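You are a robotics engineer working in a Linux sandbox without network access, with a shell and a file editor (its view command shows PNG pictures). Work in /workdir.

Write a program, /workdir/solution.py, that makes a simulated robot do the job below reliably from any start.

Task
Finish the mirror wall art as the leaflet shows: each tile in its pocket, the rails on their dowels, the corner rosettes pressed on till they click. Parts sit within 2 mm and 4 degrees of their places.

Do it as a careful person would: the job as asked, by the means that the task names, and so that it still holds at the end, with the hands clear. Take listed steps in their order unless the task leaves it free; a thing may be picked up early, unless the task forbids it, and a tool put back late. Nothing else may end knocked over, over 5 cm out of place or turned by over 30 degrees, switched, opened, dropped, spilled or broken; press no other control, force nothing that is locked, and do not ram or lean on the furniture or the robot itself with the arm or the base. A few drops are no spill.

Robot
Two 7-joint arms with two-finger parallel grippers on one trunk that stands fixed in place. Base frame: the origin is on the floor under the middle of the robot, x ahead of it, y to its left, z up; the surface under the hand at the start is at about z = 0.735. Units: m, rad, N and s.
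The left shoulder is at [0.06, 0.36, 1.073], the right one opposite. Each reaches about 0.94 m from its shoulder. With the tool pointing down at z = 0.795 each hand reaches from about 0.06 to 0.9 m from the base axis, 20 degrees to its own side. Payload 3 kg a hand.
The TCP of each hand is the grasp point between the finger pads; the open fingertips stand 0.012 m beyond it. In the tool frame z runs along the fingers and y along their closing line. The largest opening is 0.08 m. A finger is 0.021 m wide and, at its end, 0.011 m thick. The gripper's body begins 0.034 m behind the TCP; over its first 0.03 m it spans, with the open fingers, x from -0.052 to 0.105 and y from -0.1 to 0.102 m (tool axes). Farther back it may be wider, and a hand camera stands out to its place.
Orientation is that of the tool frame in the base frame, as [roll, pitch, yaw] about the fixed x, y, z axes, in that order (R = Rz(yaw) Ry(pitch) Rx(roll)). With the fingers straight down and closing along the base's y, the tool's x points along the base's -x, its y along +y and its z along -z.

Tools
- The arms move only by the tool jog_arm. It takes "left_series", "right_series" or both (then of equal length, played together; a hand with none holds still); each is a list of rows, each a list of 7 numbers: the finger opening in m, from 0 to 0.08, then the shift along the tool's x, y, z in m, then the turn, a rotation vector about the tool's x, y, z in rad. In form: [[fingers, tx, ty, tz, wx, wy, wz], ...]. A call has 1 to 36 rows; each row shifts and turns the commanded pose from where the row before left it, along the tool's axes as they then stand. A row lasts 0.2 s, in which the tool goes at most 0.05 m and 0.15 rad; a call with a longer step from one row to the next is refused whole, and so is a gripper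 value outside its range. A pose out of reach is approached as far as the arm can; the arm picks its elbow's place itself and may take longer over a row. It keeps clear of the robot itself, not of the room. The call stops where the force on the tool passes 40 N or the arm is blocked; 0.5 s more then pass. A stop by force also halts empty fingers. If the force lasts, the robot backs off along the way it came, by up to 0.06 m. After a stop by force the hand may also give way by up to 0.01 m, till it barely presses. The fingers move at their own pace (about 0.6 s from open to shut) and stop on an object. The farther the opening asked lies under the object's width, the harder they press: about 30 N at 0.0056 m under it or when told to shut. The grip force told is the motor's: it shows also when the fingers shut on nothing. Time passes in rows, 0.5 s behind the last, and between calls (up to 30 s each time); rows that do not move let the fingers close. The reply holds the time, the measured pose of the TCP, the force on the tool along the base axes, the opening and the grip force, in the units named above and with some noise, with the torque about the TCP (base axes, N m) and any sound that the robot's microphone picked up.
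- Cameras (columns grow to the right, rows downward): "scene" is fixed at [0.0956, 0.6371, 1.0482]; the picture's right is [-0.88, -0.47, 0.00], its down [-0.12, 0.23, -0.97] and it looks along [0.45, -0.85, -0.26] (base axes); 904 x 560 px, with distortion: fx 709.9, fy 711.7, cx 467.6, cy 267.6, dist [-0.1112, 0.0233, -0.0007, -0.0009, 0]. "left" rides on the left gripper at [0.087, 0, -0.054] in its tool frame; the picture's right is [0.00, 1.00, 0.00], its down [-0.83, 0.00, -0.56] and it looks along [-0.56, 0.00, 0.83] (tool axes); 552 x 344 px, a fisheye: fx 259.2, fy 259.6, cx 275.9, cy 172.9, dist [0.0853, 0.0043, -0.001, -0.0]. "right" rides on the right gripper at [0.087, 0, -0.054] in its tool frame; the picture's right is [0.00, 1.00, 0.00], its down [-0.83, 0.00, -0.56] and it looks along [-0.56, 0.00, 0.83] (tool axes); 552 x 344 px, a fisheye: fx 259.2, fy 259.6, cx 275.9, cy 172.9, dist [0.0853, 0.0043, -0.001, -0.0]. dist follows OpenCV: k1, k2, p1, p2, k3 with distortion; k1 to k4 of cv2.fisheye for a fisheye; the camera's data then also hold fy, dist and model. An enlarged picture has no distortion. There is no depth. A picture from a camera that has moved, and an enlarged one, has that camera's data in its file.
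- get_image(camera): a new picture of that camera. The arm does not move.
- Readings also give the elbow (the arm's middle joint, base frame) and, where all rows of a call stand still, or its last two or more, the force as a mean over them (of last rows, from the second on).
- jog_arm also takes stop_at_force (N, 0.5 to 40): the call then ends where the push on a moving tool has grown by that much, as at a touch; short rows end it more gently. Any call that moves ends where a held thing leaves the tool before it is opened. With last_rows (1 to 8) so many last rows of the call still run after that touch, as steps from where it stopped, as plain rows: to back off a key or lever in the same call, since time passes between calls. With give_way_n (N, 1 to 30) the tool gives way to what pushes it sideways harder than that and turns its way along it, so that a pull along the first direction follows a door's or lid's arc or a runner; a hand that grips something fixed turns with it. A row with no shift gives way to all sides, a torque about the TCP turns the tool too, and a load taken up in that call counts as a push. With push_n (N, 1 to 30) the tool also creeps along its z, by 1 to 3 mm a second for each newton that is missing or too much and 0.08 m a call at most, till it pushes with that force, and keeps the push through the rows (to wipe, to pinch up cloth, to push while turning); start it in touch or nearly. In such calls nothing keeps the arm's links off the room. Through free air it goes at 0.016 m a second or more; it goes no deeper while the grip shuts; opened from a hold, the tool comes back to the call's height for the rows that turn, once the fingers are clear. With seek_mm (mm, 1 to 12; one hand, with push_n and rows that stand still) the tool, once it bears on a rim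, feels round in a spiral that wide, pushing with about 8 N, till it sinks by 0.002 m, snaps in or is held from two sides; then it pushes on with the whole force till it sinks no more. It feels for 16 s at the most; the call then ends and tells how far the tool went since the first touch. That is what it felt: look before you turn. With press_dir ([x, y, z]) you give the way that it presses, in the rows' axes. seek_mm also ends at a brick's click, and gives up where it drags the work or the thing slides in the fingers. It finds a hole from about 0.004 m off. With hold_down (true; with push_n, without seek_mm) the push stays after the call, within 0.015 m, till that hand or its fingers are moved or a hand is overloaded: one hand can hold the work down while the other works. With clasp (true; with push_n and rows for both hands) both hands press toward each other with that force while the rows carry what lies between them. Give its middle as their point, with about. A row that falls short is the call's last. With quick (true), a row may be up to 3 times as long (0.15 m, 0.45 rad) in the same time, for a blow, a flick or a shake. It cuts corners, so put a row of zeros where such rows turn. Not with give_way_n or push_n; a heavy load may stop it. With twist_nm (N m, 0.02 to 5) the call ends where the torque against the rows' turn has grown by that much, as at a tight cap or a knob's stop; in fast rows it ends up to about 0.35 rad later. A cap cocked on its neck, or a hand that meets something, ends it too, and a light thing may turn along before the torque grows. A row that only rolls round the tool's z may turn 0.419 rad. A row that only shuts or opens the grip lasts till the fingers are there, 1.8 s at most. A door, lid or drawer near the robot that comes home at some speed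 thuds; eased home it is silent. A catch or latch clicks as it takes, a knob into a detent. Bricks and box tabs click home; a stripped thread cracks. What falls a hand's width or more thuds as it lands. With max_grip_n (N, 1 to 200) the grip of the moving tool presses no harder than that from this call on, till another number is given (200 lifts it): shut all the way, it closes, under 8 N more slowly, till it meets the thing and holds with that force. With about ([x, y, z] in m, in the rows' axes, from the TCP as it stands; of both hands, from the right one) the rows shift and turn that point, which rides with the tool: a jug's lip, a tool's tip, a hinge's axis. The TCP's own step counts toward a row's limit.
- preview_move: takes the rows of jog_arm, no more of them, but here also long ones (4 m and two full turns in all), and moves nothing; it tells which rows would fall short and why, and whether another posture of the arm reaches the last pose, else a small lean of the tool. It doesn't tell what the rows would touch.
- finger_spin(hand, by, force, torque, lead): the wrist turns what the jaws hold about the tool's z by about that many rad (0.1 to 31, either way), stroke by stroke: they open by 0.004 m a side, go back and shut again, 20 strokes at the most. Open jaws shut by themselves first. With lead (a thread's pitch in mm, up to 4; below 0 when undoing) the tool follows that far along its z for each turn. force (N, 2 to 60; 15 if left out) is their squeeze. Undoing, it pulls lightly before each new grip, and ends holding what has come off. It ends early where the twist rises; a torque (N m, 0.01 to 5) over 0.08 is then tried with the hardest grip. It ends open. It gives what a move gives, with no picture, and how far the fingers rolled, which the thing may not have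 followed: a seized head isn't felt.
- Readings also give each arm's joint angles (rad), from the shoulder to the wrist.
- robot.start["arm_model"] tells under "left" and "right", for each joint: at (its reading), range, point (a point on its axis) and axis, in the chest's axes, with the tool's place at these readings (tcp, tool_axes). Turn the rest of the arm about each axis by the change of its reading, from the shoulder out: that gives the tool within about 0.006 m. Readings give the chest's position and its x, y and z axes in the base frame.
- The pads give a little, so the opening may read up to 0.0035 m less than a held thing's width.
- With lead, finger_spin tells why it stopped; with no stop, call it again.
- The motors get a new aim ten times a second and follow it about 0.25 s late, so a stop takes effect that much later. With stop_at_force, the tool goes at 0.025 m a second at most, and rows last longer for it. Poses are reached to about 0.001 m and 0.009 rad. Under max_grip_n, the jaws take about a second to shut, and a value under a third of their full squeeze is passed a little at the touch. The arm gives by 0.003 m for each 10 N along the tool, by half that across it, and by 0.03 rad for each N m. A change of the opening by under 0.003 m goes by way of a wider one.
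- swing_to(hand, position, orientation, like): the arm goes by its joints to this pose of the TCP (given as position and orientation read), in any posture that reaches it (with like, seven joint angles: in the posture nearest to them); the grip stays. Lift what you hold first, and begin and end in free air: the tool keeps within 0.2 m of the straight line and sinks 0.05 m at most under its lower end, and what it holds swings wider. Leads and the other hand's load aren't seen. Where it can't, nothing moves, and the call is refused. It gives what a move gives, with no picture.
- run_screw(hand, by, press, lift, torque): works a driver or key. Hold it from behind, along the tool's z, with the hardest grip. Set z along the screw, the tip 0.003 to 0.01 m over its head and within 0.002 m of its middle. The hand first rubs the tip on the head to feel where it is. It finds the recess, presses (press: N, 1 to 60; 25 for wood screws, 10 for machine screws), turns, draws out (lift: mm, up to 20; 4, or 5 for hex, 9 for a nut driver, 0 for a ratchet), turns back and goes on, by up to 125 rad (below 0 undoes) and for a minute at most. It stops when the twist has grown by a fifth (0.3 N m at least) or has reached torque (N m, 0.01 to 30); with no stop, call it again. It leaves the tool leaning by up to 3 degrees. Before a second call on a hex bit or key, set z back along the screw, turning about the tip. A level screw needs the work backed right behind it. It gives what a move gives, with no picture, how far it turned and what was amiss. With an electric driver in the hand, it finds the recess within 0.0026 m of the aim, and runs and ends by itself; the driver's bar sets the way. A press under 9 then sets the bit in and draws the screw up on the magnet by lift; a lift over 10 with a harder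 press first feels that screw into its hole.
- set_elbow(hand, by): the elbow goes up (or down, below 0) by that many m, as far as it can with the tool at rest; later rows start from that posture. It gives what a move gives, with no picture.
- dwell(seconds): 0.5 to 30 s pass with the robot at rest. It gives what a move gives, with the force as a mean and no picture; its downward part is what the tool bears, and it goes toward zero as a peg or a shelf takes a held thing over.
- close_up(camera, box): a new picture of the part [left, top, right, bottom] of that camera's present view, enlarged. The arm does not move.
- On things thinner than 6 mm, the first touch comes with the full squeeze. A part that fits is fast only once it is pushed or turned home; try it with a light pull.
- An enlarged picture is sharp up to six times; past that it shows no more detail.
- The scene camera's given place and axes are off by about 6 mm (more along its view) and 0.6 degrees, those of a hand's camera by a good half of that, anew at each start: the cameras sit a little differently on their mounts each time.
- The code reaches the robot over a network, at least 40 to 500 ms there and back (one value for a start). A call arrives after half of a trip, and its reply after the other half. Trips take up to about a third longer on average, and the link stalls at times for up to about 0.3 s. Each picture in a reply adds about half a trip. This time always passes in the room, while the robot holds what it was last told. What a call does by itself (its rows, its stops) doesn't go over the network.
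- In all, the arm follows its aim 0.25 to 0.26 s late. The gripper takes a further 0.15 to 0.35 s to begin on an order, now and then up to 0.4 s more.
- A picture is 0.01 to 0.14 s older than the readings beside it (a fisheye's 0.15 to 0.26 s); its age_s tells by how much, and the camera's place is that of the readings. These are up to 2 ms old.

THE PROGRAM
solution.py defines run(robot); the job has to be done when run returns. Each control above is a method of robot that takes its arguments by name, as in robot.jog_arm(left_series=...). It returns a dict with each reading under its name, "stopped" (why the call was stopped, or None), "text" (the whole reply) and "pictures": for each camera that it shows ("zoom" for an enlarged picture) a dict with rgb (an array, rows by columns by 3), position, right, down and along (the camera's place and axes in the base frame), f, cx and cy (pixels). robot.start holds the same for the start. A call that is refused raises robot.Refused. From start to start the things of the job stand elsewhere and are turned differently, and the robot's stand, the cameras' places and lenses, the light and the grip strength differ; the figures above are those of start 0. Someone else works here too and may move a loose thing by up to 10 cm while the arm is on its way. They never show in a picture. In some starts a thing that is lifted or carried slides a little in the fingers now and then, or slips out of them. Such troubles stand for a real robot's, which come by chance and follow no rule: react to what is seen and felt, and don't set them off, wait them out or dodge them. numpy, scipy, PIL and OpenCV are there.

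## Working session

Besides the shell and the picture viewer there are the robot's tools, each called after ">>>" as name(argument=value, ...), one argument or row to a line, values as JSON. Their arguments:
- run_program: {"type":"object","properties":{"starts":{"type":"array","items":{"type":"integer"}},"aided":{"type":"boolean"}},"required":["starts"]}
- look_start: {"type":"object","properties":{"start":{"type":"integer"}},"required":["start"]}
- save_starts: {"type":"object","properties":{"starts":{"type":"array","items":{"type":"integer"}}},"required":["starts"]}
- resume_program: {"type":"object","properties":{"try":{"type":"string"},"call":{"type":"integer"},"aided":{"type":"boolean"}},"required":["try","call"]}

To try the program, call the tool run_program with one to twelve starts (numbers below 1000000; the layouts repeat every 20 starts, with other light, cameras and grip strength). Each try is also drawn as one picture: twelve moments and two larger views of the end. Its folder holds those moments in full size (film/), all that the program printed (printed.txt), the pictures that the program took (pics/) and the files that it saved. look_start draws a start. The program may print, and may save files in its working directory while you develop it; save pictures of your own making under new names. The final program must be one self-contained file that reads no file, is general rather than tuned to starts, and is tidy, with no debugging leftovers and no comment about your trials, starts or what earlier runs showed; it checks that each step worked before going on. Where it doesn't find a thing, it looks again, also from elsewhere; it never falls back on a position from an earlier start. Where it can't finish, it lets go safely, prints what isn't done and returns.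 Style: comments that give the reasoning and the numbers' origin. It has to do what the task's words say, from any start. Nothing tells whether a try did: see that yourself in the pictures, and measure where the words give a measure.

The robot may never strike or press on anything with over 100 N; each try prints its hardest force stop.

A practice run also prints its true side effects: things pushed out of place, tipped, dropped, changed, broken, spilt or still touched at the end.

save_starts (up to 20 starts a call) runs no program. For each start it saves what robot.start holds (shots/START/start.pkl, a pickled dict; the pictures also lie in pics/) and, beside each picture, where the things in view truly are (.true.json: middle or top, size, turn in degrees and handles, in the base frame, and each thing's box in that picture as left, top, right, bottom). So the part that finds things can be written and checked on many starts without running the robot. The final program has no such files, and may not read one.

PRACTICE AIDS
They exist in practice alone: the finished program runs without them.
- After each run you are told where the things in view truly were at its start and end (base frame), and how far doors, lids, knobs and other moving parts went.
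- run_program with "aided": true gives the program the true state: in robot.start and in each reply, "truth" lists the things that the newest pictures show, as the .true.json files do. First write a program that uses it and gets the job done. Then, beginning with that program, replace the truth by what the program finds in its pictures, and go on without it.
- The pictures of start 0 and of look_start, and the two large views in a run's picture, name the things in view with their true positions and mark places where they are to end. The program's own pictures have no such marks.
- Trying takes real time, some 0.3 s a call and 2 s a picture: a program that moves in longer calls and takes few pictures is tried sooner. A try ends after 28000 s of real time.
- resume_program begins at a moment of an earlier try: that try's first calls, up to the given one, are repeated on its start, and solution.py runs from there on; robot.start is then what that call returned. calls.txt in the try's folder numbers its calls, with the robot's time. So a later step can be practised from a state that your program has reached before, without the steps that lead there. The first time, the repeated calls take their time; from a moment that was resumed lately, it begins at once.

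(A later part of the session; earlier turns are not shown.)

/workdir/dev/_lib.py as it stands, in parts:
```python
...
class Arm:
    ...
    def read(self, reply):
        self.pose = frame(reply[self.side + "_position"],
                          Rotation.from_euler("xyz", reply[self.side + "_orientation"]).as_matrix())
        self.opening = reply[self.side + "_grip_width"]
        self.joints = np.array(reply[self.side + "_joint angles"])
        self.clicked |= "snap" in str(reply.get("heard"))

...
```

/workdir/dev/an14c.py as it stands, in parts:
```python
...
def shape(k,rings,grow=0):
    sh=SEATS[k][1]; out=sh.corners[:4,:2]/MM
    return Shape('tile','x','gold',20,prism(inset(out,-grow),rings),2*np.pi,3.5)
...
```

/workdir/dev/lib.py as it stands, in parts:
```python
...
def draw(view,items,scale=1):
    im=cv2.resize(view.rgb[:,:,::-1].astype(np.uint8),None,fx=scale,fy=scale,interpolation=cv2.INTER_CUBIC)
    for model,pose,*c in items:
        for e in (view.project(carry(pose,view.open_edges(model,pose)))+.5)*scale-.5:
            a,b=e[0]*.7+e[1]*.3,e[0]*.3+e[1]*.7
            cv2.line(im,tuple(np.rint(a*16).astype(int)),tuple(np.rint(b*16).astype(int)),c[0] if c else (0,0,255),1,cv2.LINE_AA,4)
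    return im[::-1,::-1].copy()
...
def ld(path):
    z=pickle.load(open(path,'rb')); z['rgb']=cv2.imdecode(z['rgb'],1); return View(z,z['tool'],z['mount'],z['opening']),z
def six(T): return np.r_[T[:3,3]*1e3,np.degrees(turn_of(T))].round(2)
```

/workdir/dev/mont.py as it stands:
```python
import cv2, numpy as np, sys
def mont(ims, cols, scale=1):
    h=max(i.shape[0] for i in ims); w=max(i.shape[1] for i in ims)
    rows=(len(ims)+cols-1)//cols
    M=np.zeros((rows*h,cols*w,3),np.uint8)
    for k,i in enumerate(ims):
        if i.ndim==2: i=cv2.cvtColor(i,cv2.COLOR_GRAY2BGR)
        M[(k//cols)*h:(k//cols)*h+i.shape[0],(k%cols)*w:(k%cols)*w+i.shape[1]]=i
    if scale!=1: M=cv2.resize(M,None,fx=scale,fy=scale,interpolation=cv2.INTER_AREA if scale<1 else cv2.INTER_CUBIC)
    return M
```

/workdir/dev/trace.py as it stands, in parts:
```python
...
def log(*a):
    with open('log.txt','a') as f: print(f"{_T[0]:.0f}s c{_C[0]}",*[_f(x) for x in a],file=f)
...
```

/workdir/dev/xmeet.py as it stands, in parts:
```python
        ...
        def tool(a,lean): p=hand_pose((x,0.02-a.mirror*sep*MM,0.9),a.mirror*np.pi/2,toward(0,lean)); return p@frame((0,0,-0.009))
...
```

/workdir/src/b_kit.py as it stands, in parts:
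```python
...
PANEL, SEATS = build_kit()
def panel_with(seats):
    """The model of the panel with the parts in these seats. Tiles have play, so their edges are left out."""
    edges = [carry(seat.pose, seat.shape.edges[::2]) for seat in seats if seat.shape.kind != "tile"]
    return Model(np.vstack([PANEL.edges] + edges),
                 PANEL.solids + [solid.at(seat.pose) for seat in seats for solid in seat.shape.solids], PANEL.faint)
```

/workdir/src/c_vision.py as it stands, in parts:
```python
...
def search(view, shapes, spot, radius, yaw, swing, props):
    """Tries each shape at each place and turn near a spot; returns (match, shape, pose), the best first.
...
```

```bash
cd /workdir; sed -n '100,135p' runs/048_start104/log.txt | cut -c1-170; echo ....; sed -n '290,312p' runs/048_start112/log.txt | cut -c1-170; echo ...; sed -n '232,345p' runs/048_start114/log.txt | grep -v "fit v.* panel" | cut -c1-200
```

```text
348s c172     fit v43 black tile 40 x 20 0.683 [0.4, 0.1, 0.0, 0.0, -0.0, -0.0]
358s c179   held [-0.4, 0.0, 18.6] lean 0.007 0.019 36.8
358s c179 insert right seat5 [385.9, -199.0, 751.0, -74.6]
361s c181     fit v44 black tile 40 x 20 0.712 [-1.2, 0.2, -0.0, -0.0, -0.0, 0.1]
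361s c181     fit v44 black tile 40 x 20 0.83 [-3.6, -0.0, -1.6, -0.0, 1.3, 0.0]
361s c181     fit v44 panel 0.867 [0.2, 0.9, -0.0, -0.0, -0.0, -0.0]
361s c181     fit v44 panel 0.868 [0.2, 0.9, -0.0, -0.0, -0.0, -0.0]
367s c184     lower 9.1 4 -> True 6.2 [-0.5, 0.5, 0.7]
368s c185     lower 2.9 7 -> False 0.1 [2.0, 0.4, 4.9]
370s c186     lower 4.3 12 -> True -0.1 [-0.6, 0.0, 0.3]
370s c186   push True [0.4, -0.3, 2.4, -0.1, -0.0, -0.3]
376s c191     fit v45 panel 0.831 [0.5, -0.2, -0.0, -0.0, -0.0, -0.0]
376s c191     fit v45 panel 0.831 [0.5, -0.2, -0.0, -0.0, -0.0, -0.0]
376s c191     fit v45 black tile 40 x 20 0.599 [-0.2, -1.0, -0.0, -0.0, -0.0, -3.1]
380s c194     fit v46 panel 0.784 [-0.3, 0.1, -0.0, -0.0, -0.0, -0.0]
380s c194     fit v46 panel 0.784 [-0.3, 0.1, -0.0, -0.0, -0.0, -0.0]
380s c194     fit v46 black tile 40 x 20 0.558 [-1.5, -1.9, 0.0, 0.0, 0.0, -5.6]
384s c197     fit v47 panel 0.873 [-0.2, -0.0, 0.0, 0.0, -0.0, -0.0]
384s c197     fit v47 panel 0.872 [-0.2, -0.0, 0.0, 0.0, -0.0, -0.0]
384s c197     fit v47 black tile 40 x 20 0.775 [-1.4, -1.0, -0.0, 0.0, -0.0, -2.8]
384s c197   check ['seat0'] False
395s c203 TROUBLE the black tile 40 x 20 is not in its seat
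395s c203 set_down right [513.5, -61.9, 734.8, -76.3]
401s c205     lower 26.0 4 -> True 18.2 [-0.1, -0.6, 1.1]
408s c209 survey
438s c224     fit v54 panel 0.875 [0.3, 1.8, 0.0, 0.0, -0.0, 0.4]
438s c224     fit v54 panel 0.715 [-0.3, -1.8, 0.0, -0.0, 0.0, 0.3]
438s c224     fit v54 panel 0.877 [0.3, -0.5, 0.0, 0.0, -0.0, 0.0]
438s c224  room 0.21 -0.638 4 [354.6, -243.5, 735.0, -86.6] <rosette 0.82 [0.518, -0.191]> <long rail 0.90 [0.361, -0.436]> <black tile 55 x 24 0.77 [0.507, 0.153]> <silv
438s c224 state 4
453s c227  inspect v55 <gold tile 47 x 20 0.80 [0.607, 0.153]> True [607.3, 152.7, 734.6, 64.9] [[0.47, 'gold tile 58 x 24']]
457s c230  inspect v56 <black tile 40 x 20 0.76 [0.51, -0.06]> True [510.3, -59.5, 734.8, -75.5] [[0.42, 'gold tile 47 x 20']]
457s c231 take right <black tile 40 x 20 0.76 [0.51, -0.06]> [0.0, 0.0, 18.8, -0.0] 0.032
464s c233     fit v57 black tile 40 x 20 0.681 [0.3, 0.3, -0.0, 0.0, -0.0, -0.1]
471s c237   held [0.1, 0.0, 19.4] lean 0.003 0.019 36.9
471s c237 insert right seat5 [386.0, -199.5, 751.0, -74.6]
....
979s c470     fit v88 short rail 0.862 [0.8, -0.4, 0.0, 0.0, -0.0, 0.1]
979s c470   check ['seat13'] True
979s c470 state 14
984s c473  inspect v89 <rosette 0.75 [0.376, 0.119]> True [376.4, 118.7, 734.8, 0.0] [[0.26, 'rosette on its side']]
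990s c476  inspect v90 <rosette 0.67 [0.53, -0.218]> True [530.2, -218.0, 734.7, -0.0] [[0.26, 'rosette on its side']]
990s c477 take right <rosette 0.75 [0.376, 0.119]> [0.0, 0.0, 36.0, 180.0] 0.048
996s c479     fit v91 rosette 0.657 [-0.3, -0.1, -0.0, 0.0, 0.0, -0.0]
1009s c488   held [-0.1, 0.0, 35.5] lean 0.002 0.035 33.8
1009s c488 insert right seat14 [245.3, -46.6, 744.0, 2.0]
1013s c490     fit v92 rosette 0.64 [-0.7, -0.1, -0.0, 0.0, -0.0, 0.0]
1013s c490     fit v92 rosette 0.715 [0.7, -0.1, -0.9, 0.0, -0.3, 0.0]
1013s c490     fit v92 panel 0.459 [0.1, -0.3, -0.0, 0.0, -0.0, 0.0]
1013s c490     fit v92 panel 0.468 [0.1, -0.6, 0.0, 0.0, -0.0, 0.0]
1013s c490 TROUBLE the panel has moved
1013s c490 set_down right [376.1, 118.6, 734.8, -0.0]
1019s c492     lower 26.0 4 -> True 17.5 [-0.5, -0.1, -0.1]
1027s c496 survey
1058s c511     fit v99 panel 0.681 [-0.6, 1.8, -0.0, 0.0, -0.0, 2.1]
1058s c511     fit v99 panel 0.655 [0.8, -1.8, 0.0, -0.0, 0.0, 2.1]
1058s c511     fit v99 panel 0.681 [0.4, -0.5, -0.0, 0.0, -0.0, 0.1]
1058s c511  room 0.21 -0.588 4 [345.5, -179.6, 735.0, -87.9] <rosette 0.74 [0.376, 0.12]> <rosette 0.76 [0.531, -0.219]> <rosette 0.68 [0.526, -0.299]> <rosette 0.69 [0.5
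1058s c511 state 14
1065s c514  inspect v100 <rosette 0.68 [0.53, -0.218]> True [530.0, -218.2, 734.6, -0.0] [[0.3, 'rosette on its side']]
...
764s c372    swing [1.0, -0.4, -0.7, 2.5, -0.3, 0.9, -0.4] -> [0.3, -0.3, -0.0, 2.5, -0.0, 0.9, -0.1] off 0.012
776s c375    swing [1.2, -0.5, -1.0, 2.5, -0.5, 1.0, 0.2] -> [0.3, -0.3, -0.0, 2.5, -0.0, 0.9, -2.7] off 0.014
776s c376 take left <short rail 0.89 [0.276, -0.434]> [0.0, 0.0, 27.8, -180.0] 0.03
782s c378     fit v69 short rail 0.828 [0.0, 0.6, 0.0, -0.0, 0.0, 0.1]
791s c384   held [-6.8, -0.0, 26.9] lean 0.246 0.017 39.9
791s c384 insert left seat13 [376.1, -44.3, 744.0, 179.9]
793s c385    STOP stopped in row 8 (left hand): the held thing left the tool; the commanded pose is now the measured one [295.0, -354.4, 825.0, -73.0] 0.0
793s c385 TROUBLE the short rail has slipped out of the hand
793s c385 survey
793s c385   park left
831s c402  room 0.21 -0.588 4 [376.2, -180.0, 735.0, -90.2] <rosette 0.76 [0.546, -0.168]> <rosette 0.76 [0.576, -0.399]> <short rail 0.80 [0.359, -0.516]> <short rail 0.86 [0.262, -0.424]> <rosette 0
840s c405  inspect v77 <short rail 0.80 [0.262, -0.424]> True [262.2, -424.5, 734.9, 100.3] [[0.67, 'short rail upside down']]
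848s c407    swing [0.2, -0.3, 0.0, 2.5, 0.0, 0.9, 0.0] -> [-1.0, -0.7, 1.2, 2.5, 0.7, 1.1, 0.6] off 0.025
852s c410  inspect v78 <short rail 0.91 [0.359, -0.516]> True [359.5, -515.6, 735.0, -169.0] [[0.61, 'short rail upside down']]
852s c410 state 12
852s c410   park right
858s c412    cannot follow left [376.7, -44.0, 809.2, -0.2] left hand would fall short: row 18, 19, 21, 22 (row 18: the arm would meet the other arm; short by 0.018 m and 0.087 rad; another posture of
858s c413    cannot follow left [375.7, -316.0, 809.2, -0.2] left hand would fall short: row 18, 19, 21, 22, 23 (row 18: the arm would meet the other arm; short by 0.018 m and 0.087 rad; another postu
858s c414    cannot follow left [376.7, -44.0, 809.2, 179.8] left hand would fall short: row 13, 15 (row 13: the arm would meet the other arm; short by 0.07 m and 0.332 rad; another posture of the arm
858s c415    cannot follow left [376.7, -44.0, 810.6, -0.2] left hand would fall short: row 20 (row 20: the arm would meet the robot's body; short by 0.025 m and 0.0 rad; another posture of the arm re
858s c416    cannot follow left [375.7, -316.0, 810.6, -0.2] left hand would fall short: row 20 (row 20: the arm would meet the robot's body; short by 0.025 m and 0.0 rad; another posture of the arm r
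858s c417    cannot follow left [364.7, -43.9, 809.2, -0.2] left hand would fall short: row 19, 20, 21 (row 19: the arm would meet the other arm; short by 0.054 m and 0.244 rad; another posture of the
858s c418    cannot follow left [363.7, -315.9, 809.2, -0.2] left hand would fall short: row 19, 20, 21, 22, 23 (row 19: the arm would meet the other arm; short by 0.054 m and 0.244 rad; another postu
874s c420    swing [-0.2, -0.3, 0.4, 2.5, 0.1, 0.9, -0.2] -> [0.6, -0.3, -0.3, 2.5, -0.1, 0.9, -0.0] off 0.038
874s c421 take left <short rail 0.80 [0.262, -0.424]> [0.0, 0.0, 18.0, -0.0] 0.03
881s c423     fit v79 short rail 0.852 [-0.0, -0.3, 0.0, 0.0, -0.0, -0.1]
890s c431 TROUBLE the left arm falls short
894s c433 survey
894s c433   park left
930s c449  room 0.21 -0.588 4 [376.1, -180.0, 735.0, -90.2] <rosette 0.77 [0.546, -0.168]> <rosette 0.76 [0.576, -0.399]> <short rail 0.79 [0.36, -0.516]> <rosette 0.78 [0.575, -0.109]> <short rail 0.
938s c452  inspect v87 <short rail 0.82 [0.262, -0.424]> True [262.3, -424.3, 734.8, 100.3] [[0.69, 'short rail upside down']]
945s c455  inspect v88 <short rail 0.91 [0.36, -0.516]> True [359.6, -515.8, 735.1, -169.0] [[0.6, 'short rail upside down']]
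945s c455 state 12
945s c455   park right
952s c457    cannot follow left [376.6, -44.0, 809.2, -0.2] left hand would fall short: row 19, 21 (row 19: the arm would meet the other arm; short by 0.054 m and 0.244 rad; another posture of the arm
952s c458    cannot follow left [375.6, -316.0, 809.2, -0.2] left hand would fall short: row 19, 21, 22 (row 19: the arm would meet the other arm; short by 0.054 m and 0.244 rad; another posture of th
952s c459    cannot follow left [376.6, -44.0, 809.2, 179.8] left hand would fall short: row 13, 15 (row 13: the arm would meet the other arm; short by 0.061 m and 0.279 rad; another posture of the ar
952s c460    cannot follow left [376.6, -44.0, 810.6, -0.2] left hand would fall short: row 20 (row 20: the arm would meet the robot's body; short by 0.02 m and 0.0 rad; another posture of the arm rea
952s c461    cannot follow left [375.6, -316.0, 810.6, -0.2] left hand would fall short: row 20 (row 20: the arm would meet the robot's body; short by 0.02 m and 0.0 rad; another posture of the arm re
952s c462    cannot follow left [364.6, -44.0, 809.2, -0.2] left hand would fall short: row 21 (row 21: the arm would meet the other arm; short by 0.014 m and 0.0 rad; another posture of the arm reach
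952s c463    cannot follow left [363.6, -316.0, 809.2, -0.2] left hand would fall short: row 21 (row 21: the arm would meet the other arm; short by 0.014 m and 0.0 rad; another posture of the arm reac
966s c465    swing [-0.2, -0.3, 0.4, 2.5, 0.2, 0.9, -0.2] -> [0.6, -0.3, -0.3, 2.5, -0.1, 0.9, -0.0] off 0.038
966s c466 take left <short rail 0.82 [0.262, -0.424]> [0.0, 0.0, 18.0, -0.0] 0.03
973s c468     fit v89 short rail 0.866 [0.0, -0.2, 0.0, 0.0, 0.0, -0.1]
982s c476 TROUBLE the left arm falls short
986s c478 survey
986s c478   park left
1020s c494  room 0.21 -0.588 4 [376.1, -180.0, 735.0, -90.2] <rosette 0.76 [0.546, -0.168]> <rosette 0.77 [0.576, -0.399]> <rosette 0.78 [0.575, -0.108]> <short rail 0.86 [0.36, -0.516]> <short rail 0
1027s c497  inspect v97 <short rail 0.79 [0.262, -0.424]> True [262.2, -424.4, 734.8, 100.3] [[0.66, 'short rail upside down']]
1034s c500  inspect v98 <short rail 0.91 [0.36, -0.516]> True [359.6, -515.9, 735.0, -169.0] [[0.6, 'short rail upside down']]
1034s c500 state 12
1034s c500   park right
1040s c502    cannot follow left [376.6, -44.0, 809.2, -0.2] left hand would fall short: row 19, 21 (row 19: the arm would meet the other arm; short by 0.054 m and 0.244 rad; another posture of the ar
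1040s c503    cannot follow left [375.7, -316.0, 809.2, -0.2] left hand would fall short: row 19, 21, 22 (row 19: the arm would meet the other arm; short by 0.054 m and 0.244 rad; another posture of t
1040s c504    cannot follow left [376.6, -44.0, 809.2, 179.8] left hand would fall short: row 13, 15 (row 13: the arm would meet the other arm; short by 0.055 m and 0.244 rad; another posture of the a
1040s c505    cannot follow left [376.6, -44.0, 810.6, -0.2] left hand would fall short: row 20 (row 20: the arm would meet the robot's body; short by 0.02 m and 0.0 rad; another posture of the arm re
1040s c506    cannot follow left [375.7, -316.0, 810.6, -0.2] left hand would fall short: row 20 (row 20: the arm would meet the robot's body; short by 0.02 m and 0.0 rad; another posture of the arm r
1040s c507    cannot follow left [364.6, -44.0, 809.2, -0.2] left hand would fall short: row 20, 21 (row 20: the arm would meet the robot's body; short by 0.006 m and 0.0 rad; another posture of the a
1040s c508    cannot follow left [363.7, -316.0, 809.2, -0.2] left hand would fall short: row 20, 21 (row 20: the arm would meet the robot's body; short by 0.006 m and 0.0 rad; another posture of the 
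1056s c510    swing [-0.1, -0.3, 0.4, 2.5, 0.1, 0.9, -0.2] -> [0.6, -0.3, -0.3, 2.5, -0.1, 0.9, -0.0] off 0.027
1056s c511 take left <short rail 0.79 [0.262, -0.424]> [0.0, 0.0, 18.0, -0.0] 0.03
1062s c513     fit v99 short rail 0.836 [0.0, -0.2, 0.0, -0.0, -0.0, -0.1]
1070s c519 TROUBLE the left arm falls short
1074s c521 survey
1074s c521   park left
1108s c537  room 0.21 -0.588 4 [376.0, -180.2, 735.0, -90.2] <rosette 0.76 [0.546, -0.169]> <short rail 0.79 [0.36, -0.516]> <rosette 0.76 [0.576, -0.4]> <short rail 0.87 [0.263, -0.424]> <rosette 0.7
1116s c540  inspect v107 <short rail 0.79 [0.262, -0.424]> True [262.4, -424.3, 734.9, 100.3] [[0.66, 'short rail upside down']]
1122s c543  inspect v108 <short rail 0.92 [0.359, -0.516]> True [359.4, -515.9, 735.0, -169.0] [[0.6, 'short rail upside down']]
1122s c543 state 12
1122s c543   park right
1129s c545    cannot follow left [376.5, -44.2, 809.2, -0.2] left hand would fall short: row 21 (row 21: the arm would meet the other arm; short by 0.01 m and 0.0 rad; another posture of the arm reach
1129s c546    cannot follow left [375.5, -316.2, 809.2, -0.2] left hand would fall short: row 21 (row 21: the arm would meet the other arm; short by 0.01 m and 0.0 rad; another posture of the arm reac
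1129s c547    cannot follow left [376.5, -44.2, 809.2, 179.8] left hand would fall short: row 15 (row 15: the arm would meet the other arm; short by 0.01 m and 0.0 rad; another posture of the arm reac
1129s c548    cannot follow left [376.5, -44.2, 810.6, -0.2] left hand would fall short: row 20 (row 20: the arm would meet the robot's body; short by 0.023 m and 0.0 rad; another posture of the arm r
1129s c549    cannot follow left [375.5, -316.2, 810.6, -0.2] left hand would fall short: row 20 (row 20: the arm would meet the robot's body; short by 0.023 m and 0.0 rad; another posture of the arm 
1129s c550    cannot follow left [364.5, -44.2, 809.2, -0.2] left hand would fall short: row 20 (row 20: the arm would meet the robot's body; short by 0.012 m and 0.0 rad; another posture of the arm r
1129s c551    cannot follow left [363.5, -316.2, 809.2, -0.2] left hand would fall short: row 20 (row 20: the arm would meet the robot's body; short by 0.012 m and 0.0 rad; another posture of the arm 
1142s c553    swing [0.1, -0.3, 0.2, 2.5, 0.1, 0.9, -0.2] -> [0.6, -0.3, -0.3, 2.5, -0.1, 0.9, -0.0] off 0.029
1142s c554 take left <short rail 0.79 [0.262, -0.424]> [0.0, 0.0, 18.0, -0.0] 0.03
1149s c556     fit v109 short rail 0.854 [-0.0, -0.2, 0.0, -0.0, -0.0, -0.1]
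1155s c562 TROUBLE the left arm falls short
1159s c564 survey
1159s c564   park left
1194s c580  room 0.21 -0.588 4 [375.9, -180.0, 735.0, -90.2] <rosette 0.78 [0.546, -0.168]> <rosette 0.78 [0.576, -0.399]> <rosette 0.76 [0.575, -0.109]> <short rail 0.79 [0.359, -0.516]> <short rail 
1202s c583  inspect v117 <short rail 0.80 [0.262, -0.424]> True [262.3, -424.5, 734.8, 100.3] [[0.67, 'short rail upside down']]
1210s c585    swing [-0.1, -0.3, 0.4, 2.5, 0.1, 0.9, -0.1] -> [-1.0, -0.7, 1.2, 2.5, 0.7, 1.1, 0.6] off 0.027
1213s c588  inspect v118 <short rail 0.91 [0.36, -0.516]> True [359.6, -515.9, 735.1, -169.0] [[0.61, 'short rail upside down']]
1213s c588 state 12
1213s c588   park right
1219s c590    cannot follow left [376.4, -44.0, 809.2, -0.2] left hand would fall short: row 18, 19, 21 (row 18: the arm would meet the other arm; short by 0.025 m and 0.122 rad; another posture of th
1219s c591    cannot follow left [375.5, -316.0, 809.2, -0.2] left hand would fall short: row 18, 19, 21, 22, 23 (row 18: the arm would meet the other arm; short by 0.025 m and 0.122 rad; another post
1219s c592    cannot follow left [376.4, -44.0, 809.2, 179.8] left hand would fall short: row 13, 15 (row 13: the arm would meet the other arm; short by 0.079 m and 0.367 rad; another posture of the a
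1219s c593    cannot follow left [376.4, -44.0, 810.6, -0.2] left hand would fall short: row 20 (row 20: the arm would meet the robot's body; short by 0.007 m and 0.0 rad; another posture of the arm r
1219s c594    cannot follow left [375.5, -316.0, 810.6, -0.2] left hand would fall short: row 20 (row 20: the arm would meet the robot's body; short by 0.007 m and 0.0 rad; another posture of the arm 
1219s c595    cannot follow left [364.4, -44.0, 809.2, -0.2] left hand would fall short: row 19, 21 (row 19: the arm would meet the other arm; short by 0.052 m and 0.244 rad; another posture of the ar
1219s c596    cannot follow left [363.5, -316.0, 809.2, -0.2] left hand would fall short: row 19, 21, 22, 23 (row 19: the arm would meet the other arm; short by 0.052 m and 0.244 rad; another posture 
1234s c598    swing [0.1, -0.3, 0.1, 2.5, 0.1, 0.9, -0.1] -> [0.5, -0.3, -0.3, 2.5, -0.1, 0.9, -0.0] off 0.067
1234s c599    cannot follow left [300.0, 20.0, 810.0, 10.3] left hand would fall short: row 11, 13, 14, 15, 16, 17, 18, 19, 20, 21, 22 (row 11: the arm would meet the robot's body; short by 0.035 m an
1238s c601    swing [0.5, -0.3, -0.3, 2.5, -0.1, 0.9, -0.0] -> [0.2, -0.3, 0.0, 2.5, 0.0, 0.9, -0.1] off 0.003
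```

```bash
cd /workdir; sed -n '346,385p' runs/048_start114/log.txt | grep -v "fit v.* panel" | cut -c1-170; grep -n "^42[2-9] \|^43[01] " runs/048_start114/joints.txt | cut -c1-170; echo ....; sed -n '245,280p' runs/048_start101/log.txt | grep -v "fit v.* panel" | cut -c1-260
```

```text
1238s c602    cannot follow left [340.0, 20.0, 810.0, -169.7] left hand would fall short: row 11 (row 11: the arm would meet the robot's body; short by 0.032 m and 0.0 ra
1242s c604    swing [0.3, -0.3, 0.0, 2.5, 0.0, 0.9, -0.1] -> [0.6, -0.3, -0.3, 2.5, -0.1, 0.9, 0.0] off 0.029
1242s c605    cannot follow left [340.0, 20.0, 810.0, 10.3] left hand would fall short: row 11 (row 11: the arm would meet the robot's body; short by 0.032 m and 0.0 rad;
1247s c607    swing [0.6, -0.3, -0.3, 2.5, -0.1, 0.9, 0.0] -> [0.2, -0.3, 0.0, 2.5, 0.0, 0.9, -0.1] off 0.011
1247s c608    cannot follow left [380.0, 20.0, 810.0, -169.7] left hand would fall short: row 11 (row 11: the arm would meet the robot's body; short by 0.013 m and 0.0 ra
1251s c610    swing [0.2, -0.3, 0.0, 2.5, 0.0, 0.9, -0.1] -> [0.6, -0.3, -0.3, 2.5, -0.1, 0.9, -0.0] off 0.038
1251s c611    cannot follow left [380.0, 20.0, 810.0, 10.3] left hand would fall short: row 11 (row 11: the arm would meet the robot's body; short by 0.013 m and 0.0 rad;
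1255s c613    swing [0.6, -0.3, -0.3, 2.5, -0.1, 0.9, -0.0] -> [0.2, -0.3, 0.0, 2.5, 0.0, 0.9, -0.1] off 0.004
1255s c614    cannot follow left [420.0, 20.0, 810.0, -169.7] left hand would fall short: row 11 (row 11: the arm would meet the robot's body; short by 0.018 m and 0.0 ra
1259s c616    swing [0.2, -0.3, 0.0, 2.5, 0.0, 0.9, -0.1] -> [0.6, -0.3, -0.3, 2.5, -0.1, 0.9, -0.0] off 0.062
1259s c617    cannot follow left [420.0, 20.0, 810.0, 10.3] left hand would fall short: row 11 (row 11: the arm would meet the robot's body; short by 0.016 m and 0.0 rad;
1265s c619    swing [0.5, -0.3, -0.3, 2.5, -0.1, 0.9, -0.0] -> [0.9, -0.3, -0.6, 2.5, -0.3, 0.9, 0.1] off 0.061
1265s c620    cannot follow left [300.0, 60.0, 810.0, 55.3] left hand would fall short: row 11 (row 11: the arm would meet the robot's body; short by 0.016 m and 0.0 rad;
1265s c621    cannot follow left [300.0, 60.0, 810.0, 10.3] left hand would fall short: row 11 (row 11: the arm would meet the robot's body; short by 0.016 m and 0.0 rad;
1270s c623    swing [0.9, -0.3, -0.6, 2.5, -0.3, 0.9, 0.1] -> [0.9, -0.3, -0.6, 2.5, -0.3, 0.9, 0.1] off 0.063
1270s c624    cannot follow left [300.0, 60.0, 810.0, -34.7] left hand would fall short: row 11 (row 11: the arm would meet the robot's body; short by 0.014 m and 0.0 rad
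1275s c626    swing [0.9, -0.3, -0.6, 2.5, -0.3, 0.9, 0.1] -> [0.2, -0.3, 0.0, 2.5, 0.0, 0.9, -0.1] off 0.011
1275s c627    cannot follow left [460.0, 20.0, 810.0, -169.7] left hand would fall short: row 11 (row 11: the arm would meet the robot's body; short by 0.017 m and 0.0 ra
1279s c629    swing [0.2, -0.3, 0.0, 2.5, -0.0, 0.9, -0.1] -> [-0.1, -0.3, 0.3, 2.5, 0.1, 0.9, -0.2] off 0.03
1279s c630    cannot follow left [340.0, 60.0, 810.0, 145.3] left hand would fall short: row 11 (row 11: the arm would meet the robot's body; short by 0.013 m and 0.0 rad
1284s c632    swing [-0.1, -0.3, 0.3, 2.5, 0.1, 0.9, -0.2] -> [0.7, -0.3, -0.5, 2.5, -0.2, 0.9, 0.0] off 0.05
1284s c633    cannot follow left [340.0, 60.0, 810.0, 55.3] left hand would fall short: row 11 (row 11: the arm would meet the robot's body; short by 0.033 m and 0.0 rad;
1284s c633   park left
1297s c635 drag right <short rail 0.80 [0.262, -0.424]> [250.2, -426.7, 765.8, 10.3] 0.03 [0.049, 0.009, 0.0]
1312s c639     lower 15.0 3 -> False 13.7 [-0.2, -0.6, -0.5]
1318s c642 state 12
1326s c645  inspect v119 <short rail 0.70 [0.31, -0.415]> True [309.8, -415.5, 735.0, 99.9] [[0.6, 'short rail upside down']]
1326s c645   park right
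1342s c648    swing [0.7, -0.3, -0.5, 2.5, -0.2, 0.9, 0.0] -> [0.3, -0.3, -0.1, 2.5, -0.0, 0.9, -2.7] off 0.054
1342s c649 take left <short rail 0.70 [0.31, -0.415]> [0.0, 0.0, 27.8, -180.0] 0.03
1348s c651     fit v120 short rail 0.859 [0.0, -0.1, 0.0, -0.0, 0.0, -0.0]
1356s c656   held [-6.9, -0.0, 27.1] lean 0.253 0.017 39.6
1356s c656 insert left seat13 [376.4, -44.0, 744.0, 179.8]
1360s c658     fit v121 short rail 0.774 [0.0, -0.1, -0.0, 0.0, 0.0, -0.0]
1370s c664     lower 12.2 4 -> False 11.3 [0.0, 0.0, 1.2]
1370s c664   push True [0.1, 0.4, 0.4, 0.1, 0.2, -0.1]
282:422 881 left [266.5, -425.9, 782.5, 100.9] [1.059, 1.138, 0.347, 1.206, -0.489, 0.499, 0.166] [0.1878, 0.0678, 1.1328]
283:424 882 left [261.8, -424.8, 774.9, 100.4] [1.065, 1.145, 0.342, 1.218, -0.496, 0.469, 0.169] [0.1907, 0.0669, 1.133]
284:425 883 left [262.4, -423.5, 775.7, 100.2] [1.068, 1.136, 0.333, 1.229, -0.501, 0.466, 0.176] [0.1918, 0.0673, 1.1344]
285:426 884 left [262.5, -424.5, 775.4, 100.2] [1.07, 1.143, 0.337, 1.213, -0.497, 0.483, 0.171] [0.1908, 0.0661, 1.1295]
286:427 886 left [261.9, -425.2, 770.0, 100.2] [1.073, 1.157, 0.333, 1.201, -0.497, 0.482, 0.171] [0.1924, 0.0638, 1.1299]
287:428 887 left [262.0, -425.2, 770.1, 100.2] [1.073, 1.157, 0.333, 1.201, -0.497, 0.482, 0.171] [0.1924, 0.0638, 1.1299]
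288:429 888 left [261.9, -425.2, 770.0, 100.2] [1.073, 1.157, 0.333, 1.201, -0.497, 0.482, 0.171] [0.1924, 0.0638, 1.1299]
289:430 889 left [262.0, -425.2, 770.0, 100.2] [1.073, 1.157, 0.333, 1.201, -0.497, 0.482, 0.171] [0.1924, 0.0638, 1.1299]
290:431 890 left [262.0, -425.2, 770.0, 100.2] [1.073, 1.157, 0.333, 1.201, -0.497, 0.482, 0.171] [0.1924, 0.0638, 1.1299]
....
843s c406    swing [-0.9, -0.7, 1.1, 2.5, 0.7, 1.1, 0.2] -> [0.2, -0.3, 0.0, 2.5, 0.0, 0.9, -0.6] off 0.035
843s c407 take right <short rail 0.88 [0.388, -0.579]> [0.0, 0.0, 29.2, -0.0] 0.03
848s c409     fit v79 short rail 0.851 [0.0, 0.4, 0.0, 0.0, 0.0, -0.2]
857s c414   held [-14.0, -0.0, 25.4] lean 0.503 0.017 26.5
857s c414 insert right seat12 [408.9, -402.7, 744.0, 177.3]
860s c416     fit v80 short rail 0.773 [-0.0, 0.3, 0.0, -0.0, -0.0, 0.1]
868s c419     lower 11.4 4 -> False 10.6 [-1.8, -0.8, 0.8]
868s c419   push True [-0.4, -0.4, 0.3, 0.0, -0.2, -0.2]
877s c424     fit v81 short rail 0.84 [0.6, 0.3, 0.0, -0.0, -0.0, -0.1]
877s c424   check ['seat12'] True
877s c424 state 13
877s c424 TROUBLE no part for step 5 is found
877s c424 survey
911s c439  room 0.26 -0.688 4 [415.2, -267.1, 735.0, -92.7] <rosette 0.79 [0.595, -0.172]> <rosette 0.78 [0.604, -0.25]> <rosette 0.76 [0.51, -0.039]> <rosette 0.73 [0.636, -0.585]> <short rail 0.79 [0.467, -0.654]> 11
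911s c439 state 13
922s c442  inspect v89 <short rail 0.80 [0.466, -0.654]> True [466.1, -653.9, 735.1, -161.2] [[0.51, 'short rail upside down']]
922s c443 drag right <short rail 0.80 [0.466, -0.654]> [468.7, -661.8, 765.6, -71.2] 0.03 [-0.032, 0.095, 0.0]
942s c447     lower 15.0 3 -> True 12.2 [0.6, -0.3, -0.1]
952s c450 state 13
961s c453  inspect v90 <short rail 0.88 [0.436, -0.562]> True [436.5, -562.2, 735.1, -162.0] [[0.59, 'short rail upside down']]
961s c454 take right <short rail 0.88 [0.436, -0.562]> [0.0, 0.0, 25.6, -0.0] 0.03
968s c456     fit v91 short rail 0.904 [-0.0, -0.4, 0.0, 0.0, -0.0, 0.0]
977s c461   held [-0.1, 0.0, 25.7] lean 0.011 0.017 27.3
977s c461 insert right seat13 [421.5, -131.2, 744.0, 177.3]
980s c462    STOP stopped in row 11 (right hand): the held thing left the tool; the commanded pose is now the measured one [427.5, -299.9, 824.1, -174.3] 0.0
980s c462 TROUBLE the short rail has slipped out of the hand
984s c464 survey
```

```bash
cd /workdir; sed -n '283,392p' runs/048_start105/log.txt | cut -c1-130
```

```text
763s c426   check ['seat17'] True
763s c426 state 16
763s c427 take right <rosette 0.77 [0.675, -0.24]> [0.0, 0.0, 36.0, 180.0] 0.048
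772s c429     fit v85 rosette 0.728 [-0.2, -0.2, -0.0, -0.0, 0.0, -0.0]
778s c433   held [0.2, 0.0, 35.8] lean 0.001 0.034 35.8
778s c433 insert right seat16 [622.4, -365.1, 744.0, 0.1]
781s c435     fit v86 rosette 0.782 [0.0, 0.0, -0.0, 0.0, -0.0, -0.0]
781s c435     fit v86 panel 0.794 [0.3, -0.1, 0.0, 0.0, -0.0, -0.0]
781s c435     fit v86 panel 0.794 [0.3, -0.2, 0.0, 0.0, -0.0, -0.0]
791s c439    heard snap
791s c439     lower 24.4 4 -> True 24.5 [-1.6, -2.0, -2.1]
791s c439   push True [-0.4, -0.1, -0.1, -0.1, 0.1, -0.3]
797s c444     fit v87 panel 0.771 [-0.3, 0.6, -0.0, -0.0, -0.0, 0.1]
797s c444     fit v87 panel 0.775 [-0.3, 0.6, -0.0, -0.0, -0.0, 0.1]
797s c444   check ['seat16'] True
797s c444 state 17
801s c447  inspect v88 <rosette 0.80 [0.689, -0.408]> True [689.1, -408.4, 734.9, 0.0] [[0.34, 'rosette on its side']]
801s c448 take right <rosette 0.80 [0.689, -0.408]> [0.0, 0.0, 36.0, 180.0] 0.048
805s c450     fit v89 rosette 0.736 [-0.6, -0.1, -0.0, -0.0, 0.0, -0.0]
811s c454   held [-0.2, 0.0, 35.1] lean 0.008 0.034 36.1
811s c454 insert right seat15 [431.1, -365.5, 744.0, 0.2]
815s c456     fit v90 rosette 0.774 [-0.0, -0.0, -0.0, -0.0, -0.0, 0.0]
815s c456     fit v90 panel 0.655 [0.2, -0.1, -0.0, -0.0, -0.0, 0.2]
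815s c456     fit v90 panel 0.656 [0.1, 0.1, -0.0, -0.0, -0.0, 0.4]
819s c459     lower 25.0 4 -> True 3.3 [-0.4, 0.5, 0.5]
820s c460     lower 21.7 7 -> True 0.1 [0.1, -0.5, 1.0]
820s c460   push False [0.1, -0.4, 21.6, -0.1, -0.0, 0.1]
822s c462     fit v91 rosette 0.799 [0.4, -0.0, -0.0, -0.0, -0.0, 0.0]
822s c462     fit v91 rosette 0.804 [0.7, 0.0, 0.1, -0.0, -0.5, -0.0]
822s c462     fit v91 panel 0.625 [-0.2, 0.1, -0.0, -0.0, -0.0, 0.1]
822s c462     fit v91 panel 0.632 [3.5, 0.2, -0.0, -0.0, 0.0, 0.1]
825s c464     lower 24.8 4 -> True 3.6 [0.5, 0.4, -0.1]
827s c465     lower 21.2 7 -> True 0.0 [-0.2, -0.4, 0.5]
827s c465   push False [0.3, -0.1, 21.2, -0.1, 0.0, -0.0]
828s c467     fit v92 rosette 0.786 [0.0, -0.0, -0.0, -0.0, -0.0, -0.0]
828s c467     fit v92 rosette 0.794 [0.4, 0.0, -0.1, -0.0, -0.4, -0.0]
828s c467     fit v92 panel 0.647 [0.1, -0.3, -0.0, -0.0, -0.0, 0.0]
828s c467     fit v92 panel 0.645 [0.1, -0.5, -0.0, -0.0, -0.0, 0.1]
834s c470     lower 24.8 4 -> True 14.2 [-0.5, -0.3, 0.4]
836s c471     lower 10.6 7 -> True 0.0 [-1.3, -0.5, 0.3]
836s c471   push False [0.1, 0.6, 10.6, 0.4, -0.0, -0.0]
838s c473     fit v93 rosette 0.682 [-1.9, 0.1, -0.0, -0.0, -0.0, -0.0]
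838s c473     fit v93 rosette 0.809 [-0.1, 0.0, -1.1, -0.0, -0.5, -0.0]
838s c473     fit v93 panel 0.633 [-0.1, 0.1, -0.0, -0.0, -0.0, -0.0]
838s c473     fit v93 panel 0.633 [-0.1, 0.1, -0.0, -0.0, 0.0, -0.0]
843s c477     lower 23.8 4 -> True 1.9 [-0.9, 0.4, 0.5]
844s c478     lower 21.9 7 -> True 0.0 [-0.6, 0.2, 0.4]
844s c478   push False [2.7, -0.8, 21.9, -0.1, -0.1, -0.1]
846s c480     fit v94 rosette 0.8 [0.7, -0.0, 0.0, -0.0, 0.0, 0.0]
846s c480     fit v94 rosette 0.804 [0.5, -0.0, 0.1, -0.0, 0.2, 0.0]
846s c480     fit v94 panel 0.628 [0.2, -0.0, -0.0, -0.0, -0.0, 0.0]
846s c480     fit v94 panel 0.639 [0.0, -0.5, -0.0, -0.0, -0.0, 0.2]
852s c483     lower 24.3 4 -> True 13.1 [-0.2, 0.3, -0.2]
853s c484     lower 11.2 7 -> True 0.0 [0.0, -0.1, 1.1]
853s c484   push False [-3.0, -0.0, 11.2, 0.5, 0.3, -0.2]
855s c486     fit v95 rosette 0.765 [-1.1, 0.1, -0.0, -0.0, -0.0, 0.0]
855s c486     fit v95 rosette 0.782 [-0.5, 0.0, -0.4, -0.0, -0.1, -0.0]
855s c486     fit v95 panel 0.609 [-0.1, 0.3, -0.0, 0.0, 0.0, 0.1]
855s c486     fit v95 panel 0.619 [3.8, 0.8, -0.0, 0.0, 0.0, -0.2]
858s c488     lower 24.0 4 -> True 2.1 [-0.1, -0.1, -0.3]
862s c489     lower 21.9 7 -> True 10.4 [-1.4, 0.5, -0.2]
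862s c489   push False [-0.7, 0.5, 11.5, -0.2, 0.1, 0.3]
864s c491     fit v96 rosette 0.705 [-0.8, 0.0, -0.0, 0.0, -0.0, -0.0]
864s c491     fit v96 rosette 0.781 [0.3, -0.0, -0.9, -0.0, -0.1, 0.0]
864s c491     fit v96 panel 0.608 [0.1, 0.1, -0.0, -0.0, 0.0, -0.1]
864s c491     fit v96 panel 0.61 [0.2, 0.3, -0.0, 0.0, 0.0, -0.2]
869s c493     lower 24.7 4 -> True 12.8 [-0.2, -0.2, 0.2]
870s c494     lower 11.9 7 -> True 0.0 [-0.2, -0.3, -0.2]
870s c494   push False [-0.4, -1.9, 11.9, -0.2, -0.1, -0.1]
872s c496     fit v97 rosette 0.775 [-0.4, 0.0, -0.0, -0.0, -0.0, 0.0]
872s c496     fit v97 rosette 0.79 [0.1, -0.0, -0.3, -0.0, -0.0, 0.0]
872s c496     fit v97 panel 0.62 [-0.0, 0.0, -0.0, -0.0, -0.0, 0.1]
872s c496     fit v97 panel 0.621 [3.4, 0.1, -0.0, 0.0, 0.0, 0.1]
878s c499     lower 24.0 4 -> True 11.7 [-3.1, -0.7, 1.0]
879s c500     lower 12.3 7 -> True 0.1 [-2.9, -0.5, 1.2]
879s c500   push False [4.1, -0.8, 12.2, -0.1, 0.1, -0.1]
881s c502     fit v98 rosette 0.753 [0.0, 0.0, -0.0, -0.0, 0.0, 0.0]
881s c502     fit v98 rosette 0.806 [0.4, -0.1, -0.6, -0.0, 0.4, 0.0]
881s c502     fit v98 panel 0.261 [0.1, -0.7, -0.0, 0.0, 0.0, 0.0]
881s c502     fit v98 panel 0.577 [3.9, 2.6, -0.0, 0.0, 0.0, 0.6]
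889s c507     lower 24.5 4 -> True 12.8 [-0.2, -0.4, -0.2]
890s c508     lower 11.7 7 -> True 0.0 [-0.8, -0.1, 0.4]
890s c508   push False [-3.6, 0.4, 11.7, 0.1, 0.3, 0.2]
892s c510     fit v99 rosette 0.778 [-0.6, 0.1, -0.0, -0.0, -0.0, 0.0]
892s c510     fit v99 rosette 0.799 [-0.0, -0.0, -0.4, -0.0, -0.1, -0.0]
892s c510     fit v99 panel 0.624 [0.3, -0.3, -0.0, 0.0, 0.0, 0.0]
892s c510     fit v99 panel 0.599 [3.2, -0.1, -0.0, 0.0, 0.0, -0.1]
895s c512     lower 24.2 4 -> True 2.0 [-0.1, 0.0, -0.2]
897s c513     lower 22.2 7 -> True 0.1 [-0.7, -0.2, 0.3]
897s c513   push False [6.4, -0.5, 22.1, -0.0, -0.4, -0.4]
899s c515     fit v100 rosette 0.795 [1.0, -0.1, -0.0, -0.0, 0.0, 0.0]
899s c515     fit v100 rosette 0.796 [0.9, -0.1, 0.0, -0.0, 0.1, 0.0]
899s c515     fit v100 panel 0.594 [-0.2, 0.3, -0.0, 0.0, 0.0, 0.1]
899s c515     fit v100 panel 0.63 [-4.0, -0.3, -0.0, -0.0, -0.0, -0.2]
904s c517     lower 25.1 4 -> True 13.8 [-1.0, -1.0, 0.1]
906s c518     lower 11.3 7 -> True 0.0 [-0.1, -0.5, -0.7]
906s c518   push False [-6.5, 0.7, 11.3, 0.1, 0.1, 0.1]
907s c520     fit v101 rosette 0.778 [-1.0, 0.1, -0.0, -0.0, -0.0, 0.0]
907s c520     fit v101 rosette 0.796 [-0.4, 0.0, -0.4, -0.0, -0.1, -0.0]
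907s c520     fit v101 panel 0.631 [0.1, -0.3, -0.0, 0.0, 0.0, 0.0]
907s c520     fit v101 panel 0.641 [-0.8, -1.0, -0.0, 0.0, 0.0, 0.4]
907s c520 TROUBLE the rosette does not go in
907s c520 set_down right [688.5, -408.5, 734.9, -0.0]
913s c522     lower 26.0 4 -> True 19.2 [0.0, 0.1, 0.1]
920s c526 survey
948s c541     fit v108 panel 0.744 [-2.0, -3.7, -0.0, -0.0, -0.0, 1.2]
948s c541     fit v108 panel 0.674 [2.1, 3.7, -0.0, 0.0, -0.0, 1.1]
948s c541     fit v108 panel 0.741 [-4.2, -0.0, -0.0, -0.0, -0.0, -0.2]
952s c544     fit v109 panel 0.761 [0.4, -0.4, -0.0, -0.0, 0.0, 0.0]
952s c544     fit v109 panel 0.761 [0.4, -0.5, -0.0, -0.0, 0.0, 0.1]
```

```bash
cd /workdir; cat > dev/an51.py <<'EOF'
import glob,re,ast,numpy as np,collections
cnt=collections.Counter()
for f in sorted(glob.glob('runs/0[34]*_start*/log.txt')):
    L=open(f).read().split('\n'); cur=None; out=[]
    for l in L:
        m=re.search(r' insert (\w+) seat(\d+)',l)
        if m: cur=[m.group(1),int(m.group(2)),[]]; out.append(cur)
        m=re.search(r' push (\w+) (\[.*\])',l)
        if m and cur: cur[2].append((m.group(1)[0],ast.literal_eval(m.group(2))[2]))
    for side,seat,p in out:
        kind='tile' if seat<10 else 'rail' if seat<14 else 'ros'
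        if p: cnt[kind,len(p)]+=1
        if len(p)>1: print(f.split('/')[1],side,seat,kind,' '.join(f'{a}{b}' for a,b in p))
print(sorted(cnt.items()))
EOF
python3 dev/an51.py
```

```text
031_start12 right 10 rail F7.6 T1.0
031_start6 left 5 tile F2.5 T1.1
033_start18 right 4 tile F11.9 T-0.2
034_start42 right 14 ros F21.4 T-0.7
034_start48 right 13 rail F6.2 F8.0 F7.6 F11.6 T1.5
034_start48 right 16 ros F21.8 T-0.4
034_start49 right 0 tile F3.1 F5.2 T5.8
034_start49 right 2 tile F5.1 T0.4
034_start49 right 6 tile F3.9 F4.1 F5.4 T-0.0
034_start49 right 5 tile F4.4 T0.6
034_start49 right 4 tile F4.1 F3.8 F5.3 T0.0
034_start49 right 9 tile F4.3 F4.7 F5.1 T-0.2
034_start49 right 7 tile F4.8 F4.0 F5.5 T0.4
034_start49 right 10 rail F8.2 F8.7 F8.8 F7.5 F9.4 F8.9 F8.1 F8.3 F8.7 F8.3
034_start49 right 11 rail F7.5 F8.1 F12.1 F5.4 F8.5 F7.7 F8.1 T0.3
034_start49 right 14 ros F21.6 T-0.6
034_start51 right 12 rail F10.5 F8.2 F8.2 T0.4
034_start54 left 2 tile F4.3 T0.3
034_start54 left 1 tile F3.4 T0.2
034_start54 left 0 tile F3.4 T0.4
034_start54 right 6 tile F4.9 T0.9
034_start54 right 7 tile F4.0 T0.3
034_start54 right 17 ros F11.9 T0.3
034_start54 right 16 ros F11.8 T-0.3
035_start60 right 6 tile F3.4 T0.2
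035_start60 right 10 rail F6.5 T1.3
035_start61 right 3 tile F6.5 T0.4
035_start61 right 5 tile F3.0 F2.5 F4.4 F8.8 F4.4 T0.8
035_start61 right 9 tile F3.1 T1.2
035_start61 right 8 tile F2.5 T2.5
035_start61 right 13 rail F8.0 F7.9 F8.2 T0.5
035_start61 right 16 ros F11.6 T-0.2
035_start64 left 0 tile F4.1 T0.0
035_start65 right 3 tile F3.0 F4.5 T1.0
035_start65 right 7 tile F3.1 F4.9 F6.2 F5.2 F4.0 T0.9
035_start65 right 15 ros F21.8 T-0.8
035_start67 right 13 rail F7.9 T0.3
035_start69 right 9 tile F3.2 T0.8
035_start70 right 5 tile F3.1 T0.6
035_start70 right 8 tile F5.0 F4.2 F4.7 T4.6
035_start70 right 10 rail F6.8 T0.8
035_start70 right 14 ros F21.4 T-0.9
035_start75 right 12 rail F8.0 F8.1 F8.4 T0.7
035_start75 right 13 rail F7.6 F8.3 F8.3 T0.2
035_start76 right 0 tile F3.4 F3.8 F5.3 T0.0
035_start76 right 14 ros F21.2 T-0.6
035_start76 right 16 ros F11.8 F20.9 F10.8 F21.4 F20.7 F11.2 F11.2 F21.1 F11.4 F21.0
035_start77 left 2 tile F3.7 T0.3
035_start79 right 3 tile F4.4 T0.4
035_start79 right 2 tile F3.1 T0.4
035_start79 right 11 rail F7.0 T1.1
038_start9 right 0 tile F7.1 F8.3 T0.8
040_start9 right 0 tile F6.5 T1.4
043_start9 right 0 tile F7.2 T0.7
045_start3 right 1 tile F6.6 F8.3 T1.0
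045_start7 right 3 tile F6.9 T0.4
045_start9 right 1 tile F6.7 T1.4
048_start100 right 5 tile F2.8 F4.2 T0.6
048_start102 right 16 ros F10.5 T-0.1
048_start102 right 15 ros F21.7 F21.2 T-0.5
048_start103 right 4 tile F4.6 T0.3
048_start103 right 11 rail F7.1 T1.2
048_start104 right 5 tile F2.5 T0.1
048_start104 right 14 ros F20.9 T-0.6
048_start105 right 15 ros F21.6 F21.2 F10.6 F21.9 F11.2 F11.5 F11.9 F12.2 F11.7 F22.1 F11.3
048_start111 left 15 ros F11.9 T-0.1
048_start112 right 17 ros F19.8 T-0.5
048_start113 right 0 tile F4.1 T0.2
048_start118 right 10 rail F7.5 T0.8
[(('rail', 1), 119), (('rail', 2), 7), (('rail', 4), 4), (('rail', 5), 1), (('rail', 8), 1), (('rail', 10), 1), (('ros', 1), 106), (('ros', 2), 13), (('ros', 3), 1), (('ros', 10), 1), (('ros', 11), 1), (('tile', 1), 360), (('tile', 2), 26), (('tile', 3), 5), (('tile', 4), 6), (('tile', 6), 2)]
```

```bash
cd /workdir; cat dev/lib.py | head -60; ls runs/048_start105 | grep -v "^v\|^state" | head -20; sed -n '1,60p' dev/an41.py
```

```text
import glob,os,sys,pickle
_src=''.join(open(f).read() for f in sorted(glob.glob('/workdir/src/[a-y]_*.py')))
open('/workdir/dev/_lib.py','w').write(_src+'\nSHAPES=list(dict.fromkeys(seat.shape for seat in SEATS))\n')
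from _lib import *
import sv
from mont import mont
def mk(z,mount=None):
    cam=frame(z['position'],turn(turn_of(np.c_[z['right'],z['down'],z['along']])))
    return View(z,cam@inverse(MOUNT),MOUNT.copy() if mount is None else mount,0.08)
def draw(view,items,scale=1):
    im=cv2.resize(view.rgb[:,:,::-1].astype(np.uint8),None,fx=scale,fy=scale,interpolation=cv2.INTER_CUBIC)
    for model,pose,*c in items:
        for e in (view.project(carry(pose,view.open_edges(model,pose)))+.5)*scale-.5:
            a,b=e[0]*.7+e[1]*.3,e[0]*.3+e[1]*.7
            cv2.line(im,tuple(np.rint(a*16).astype(int)),tuple(np.rint(b*16).astype(int)),c[0] if c else (0,0,255),1,cv2.LINE_AA,4)
    return im[::-1,::-1].copy()
STARTS=[0,1,3,8,22,24,25,26,27,29,31,32,33,34,35,36]
def ld(path):
    z=pickle.load(open(path,'rb')); z['rgb']=cv2.imdecode(z['rgb'],1); return View(z,z['tool'],z['mount'],z['opening']),z
def six(T): return np.r_[T[:3,3]*1e3,np.degrees(turn_of(T))].round(2)
calls.txt
film
film.png
joints.txt
log.txt
pics
printed.txt
solution.py
start.pkl
survey1.pkl
survey2.pkl
survey3.pkl
from lib import *
np.set_printoptions(suppress=True,linewidth=170)
seen={}
for f in glob.glob('/workdir/runs/*/start.pkl')+glob.glob('/workdir/shots/*/start.pkl'):
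    n=int(f.split('/')[-2].split('start')[-1])
    if n in seen: continue
    st=pickle.load(open(f,'rb')); o=[]
    for s in('right','left'):
        pose=frame(st[s+'_position'],Rotation.from_euler('xyz',st[s+'_orientation']).as_matrix())
        o.append(six(inverse(pose)@Arm.tool_of(st['pictures'][s])))
    seen[n]=np.r_[o[0],o[1]]
A=np.array(list(seen.values())); print(len(A),'mean',A.mean(0).round(2),'\nsd',A.std(0).round(3),'\nmax',np.abs(A-A.mean(0)).max(0).round(2))
for n in sorted(seen):
    if np.abs(seen[n][:3]-A.mean(0)[:3]).max()>0.6: print(n,seen[n])
```

```bash
cd /workdir/dev; cat > an52.py <<'EOF'
from lib import *
ims=[]
for n in (87,90,91,93):
    v,z=ld(f'/workdir/runs/048_start105/v{n}.pkl')
    m=panel_with([SEATS[i] for i in z['filled']])
    items=[(m,z['panel'])]
    if z['held'] is not None: items.append((SEATS[15].shape,v.tool@z['held'],(0,255,0)))
    im=draw(v,items); print(im.shape, six(z['panel']))
    ims.append(cv2.resize(im,(800,int(800*im.shape[0]/im.shape[1]))))
h=max(i.shape[0] for i in ims); ims=[np.pad(i,((0,h-i.shape[0]),(0,0),(0,0))) for i in ims]
cv2.imwrite('o.png',np.vstack([np.hstack(ims[:2]),np.hstack(ims[2:])]))
EOF
python3 an52.py
```

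```text
(552, 552, 3) [ 526.08 -229.47  735.      0.      0.    -89.95]
(552, 552, 3) [ 526.63 -229.16  735.      0.      0.    -89.82]
(552, 552, 3) [ 526.57 -229.36  735.      0.      0.    -89.6 ]
(552, 552, 3) [ 526.4  -229.26  735.      0.      0.    -89.47]
```

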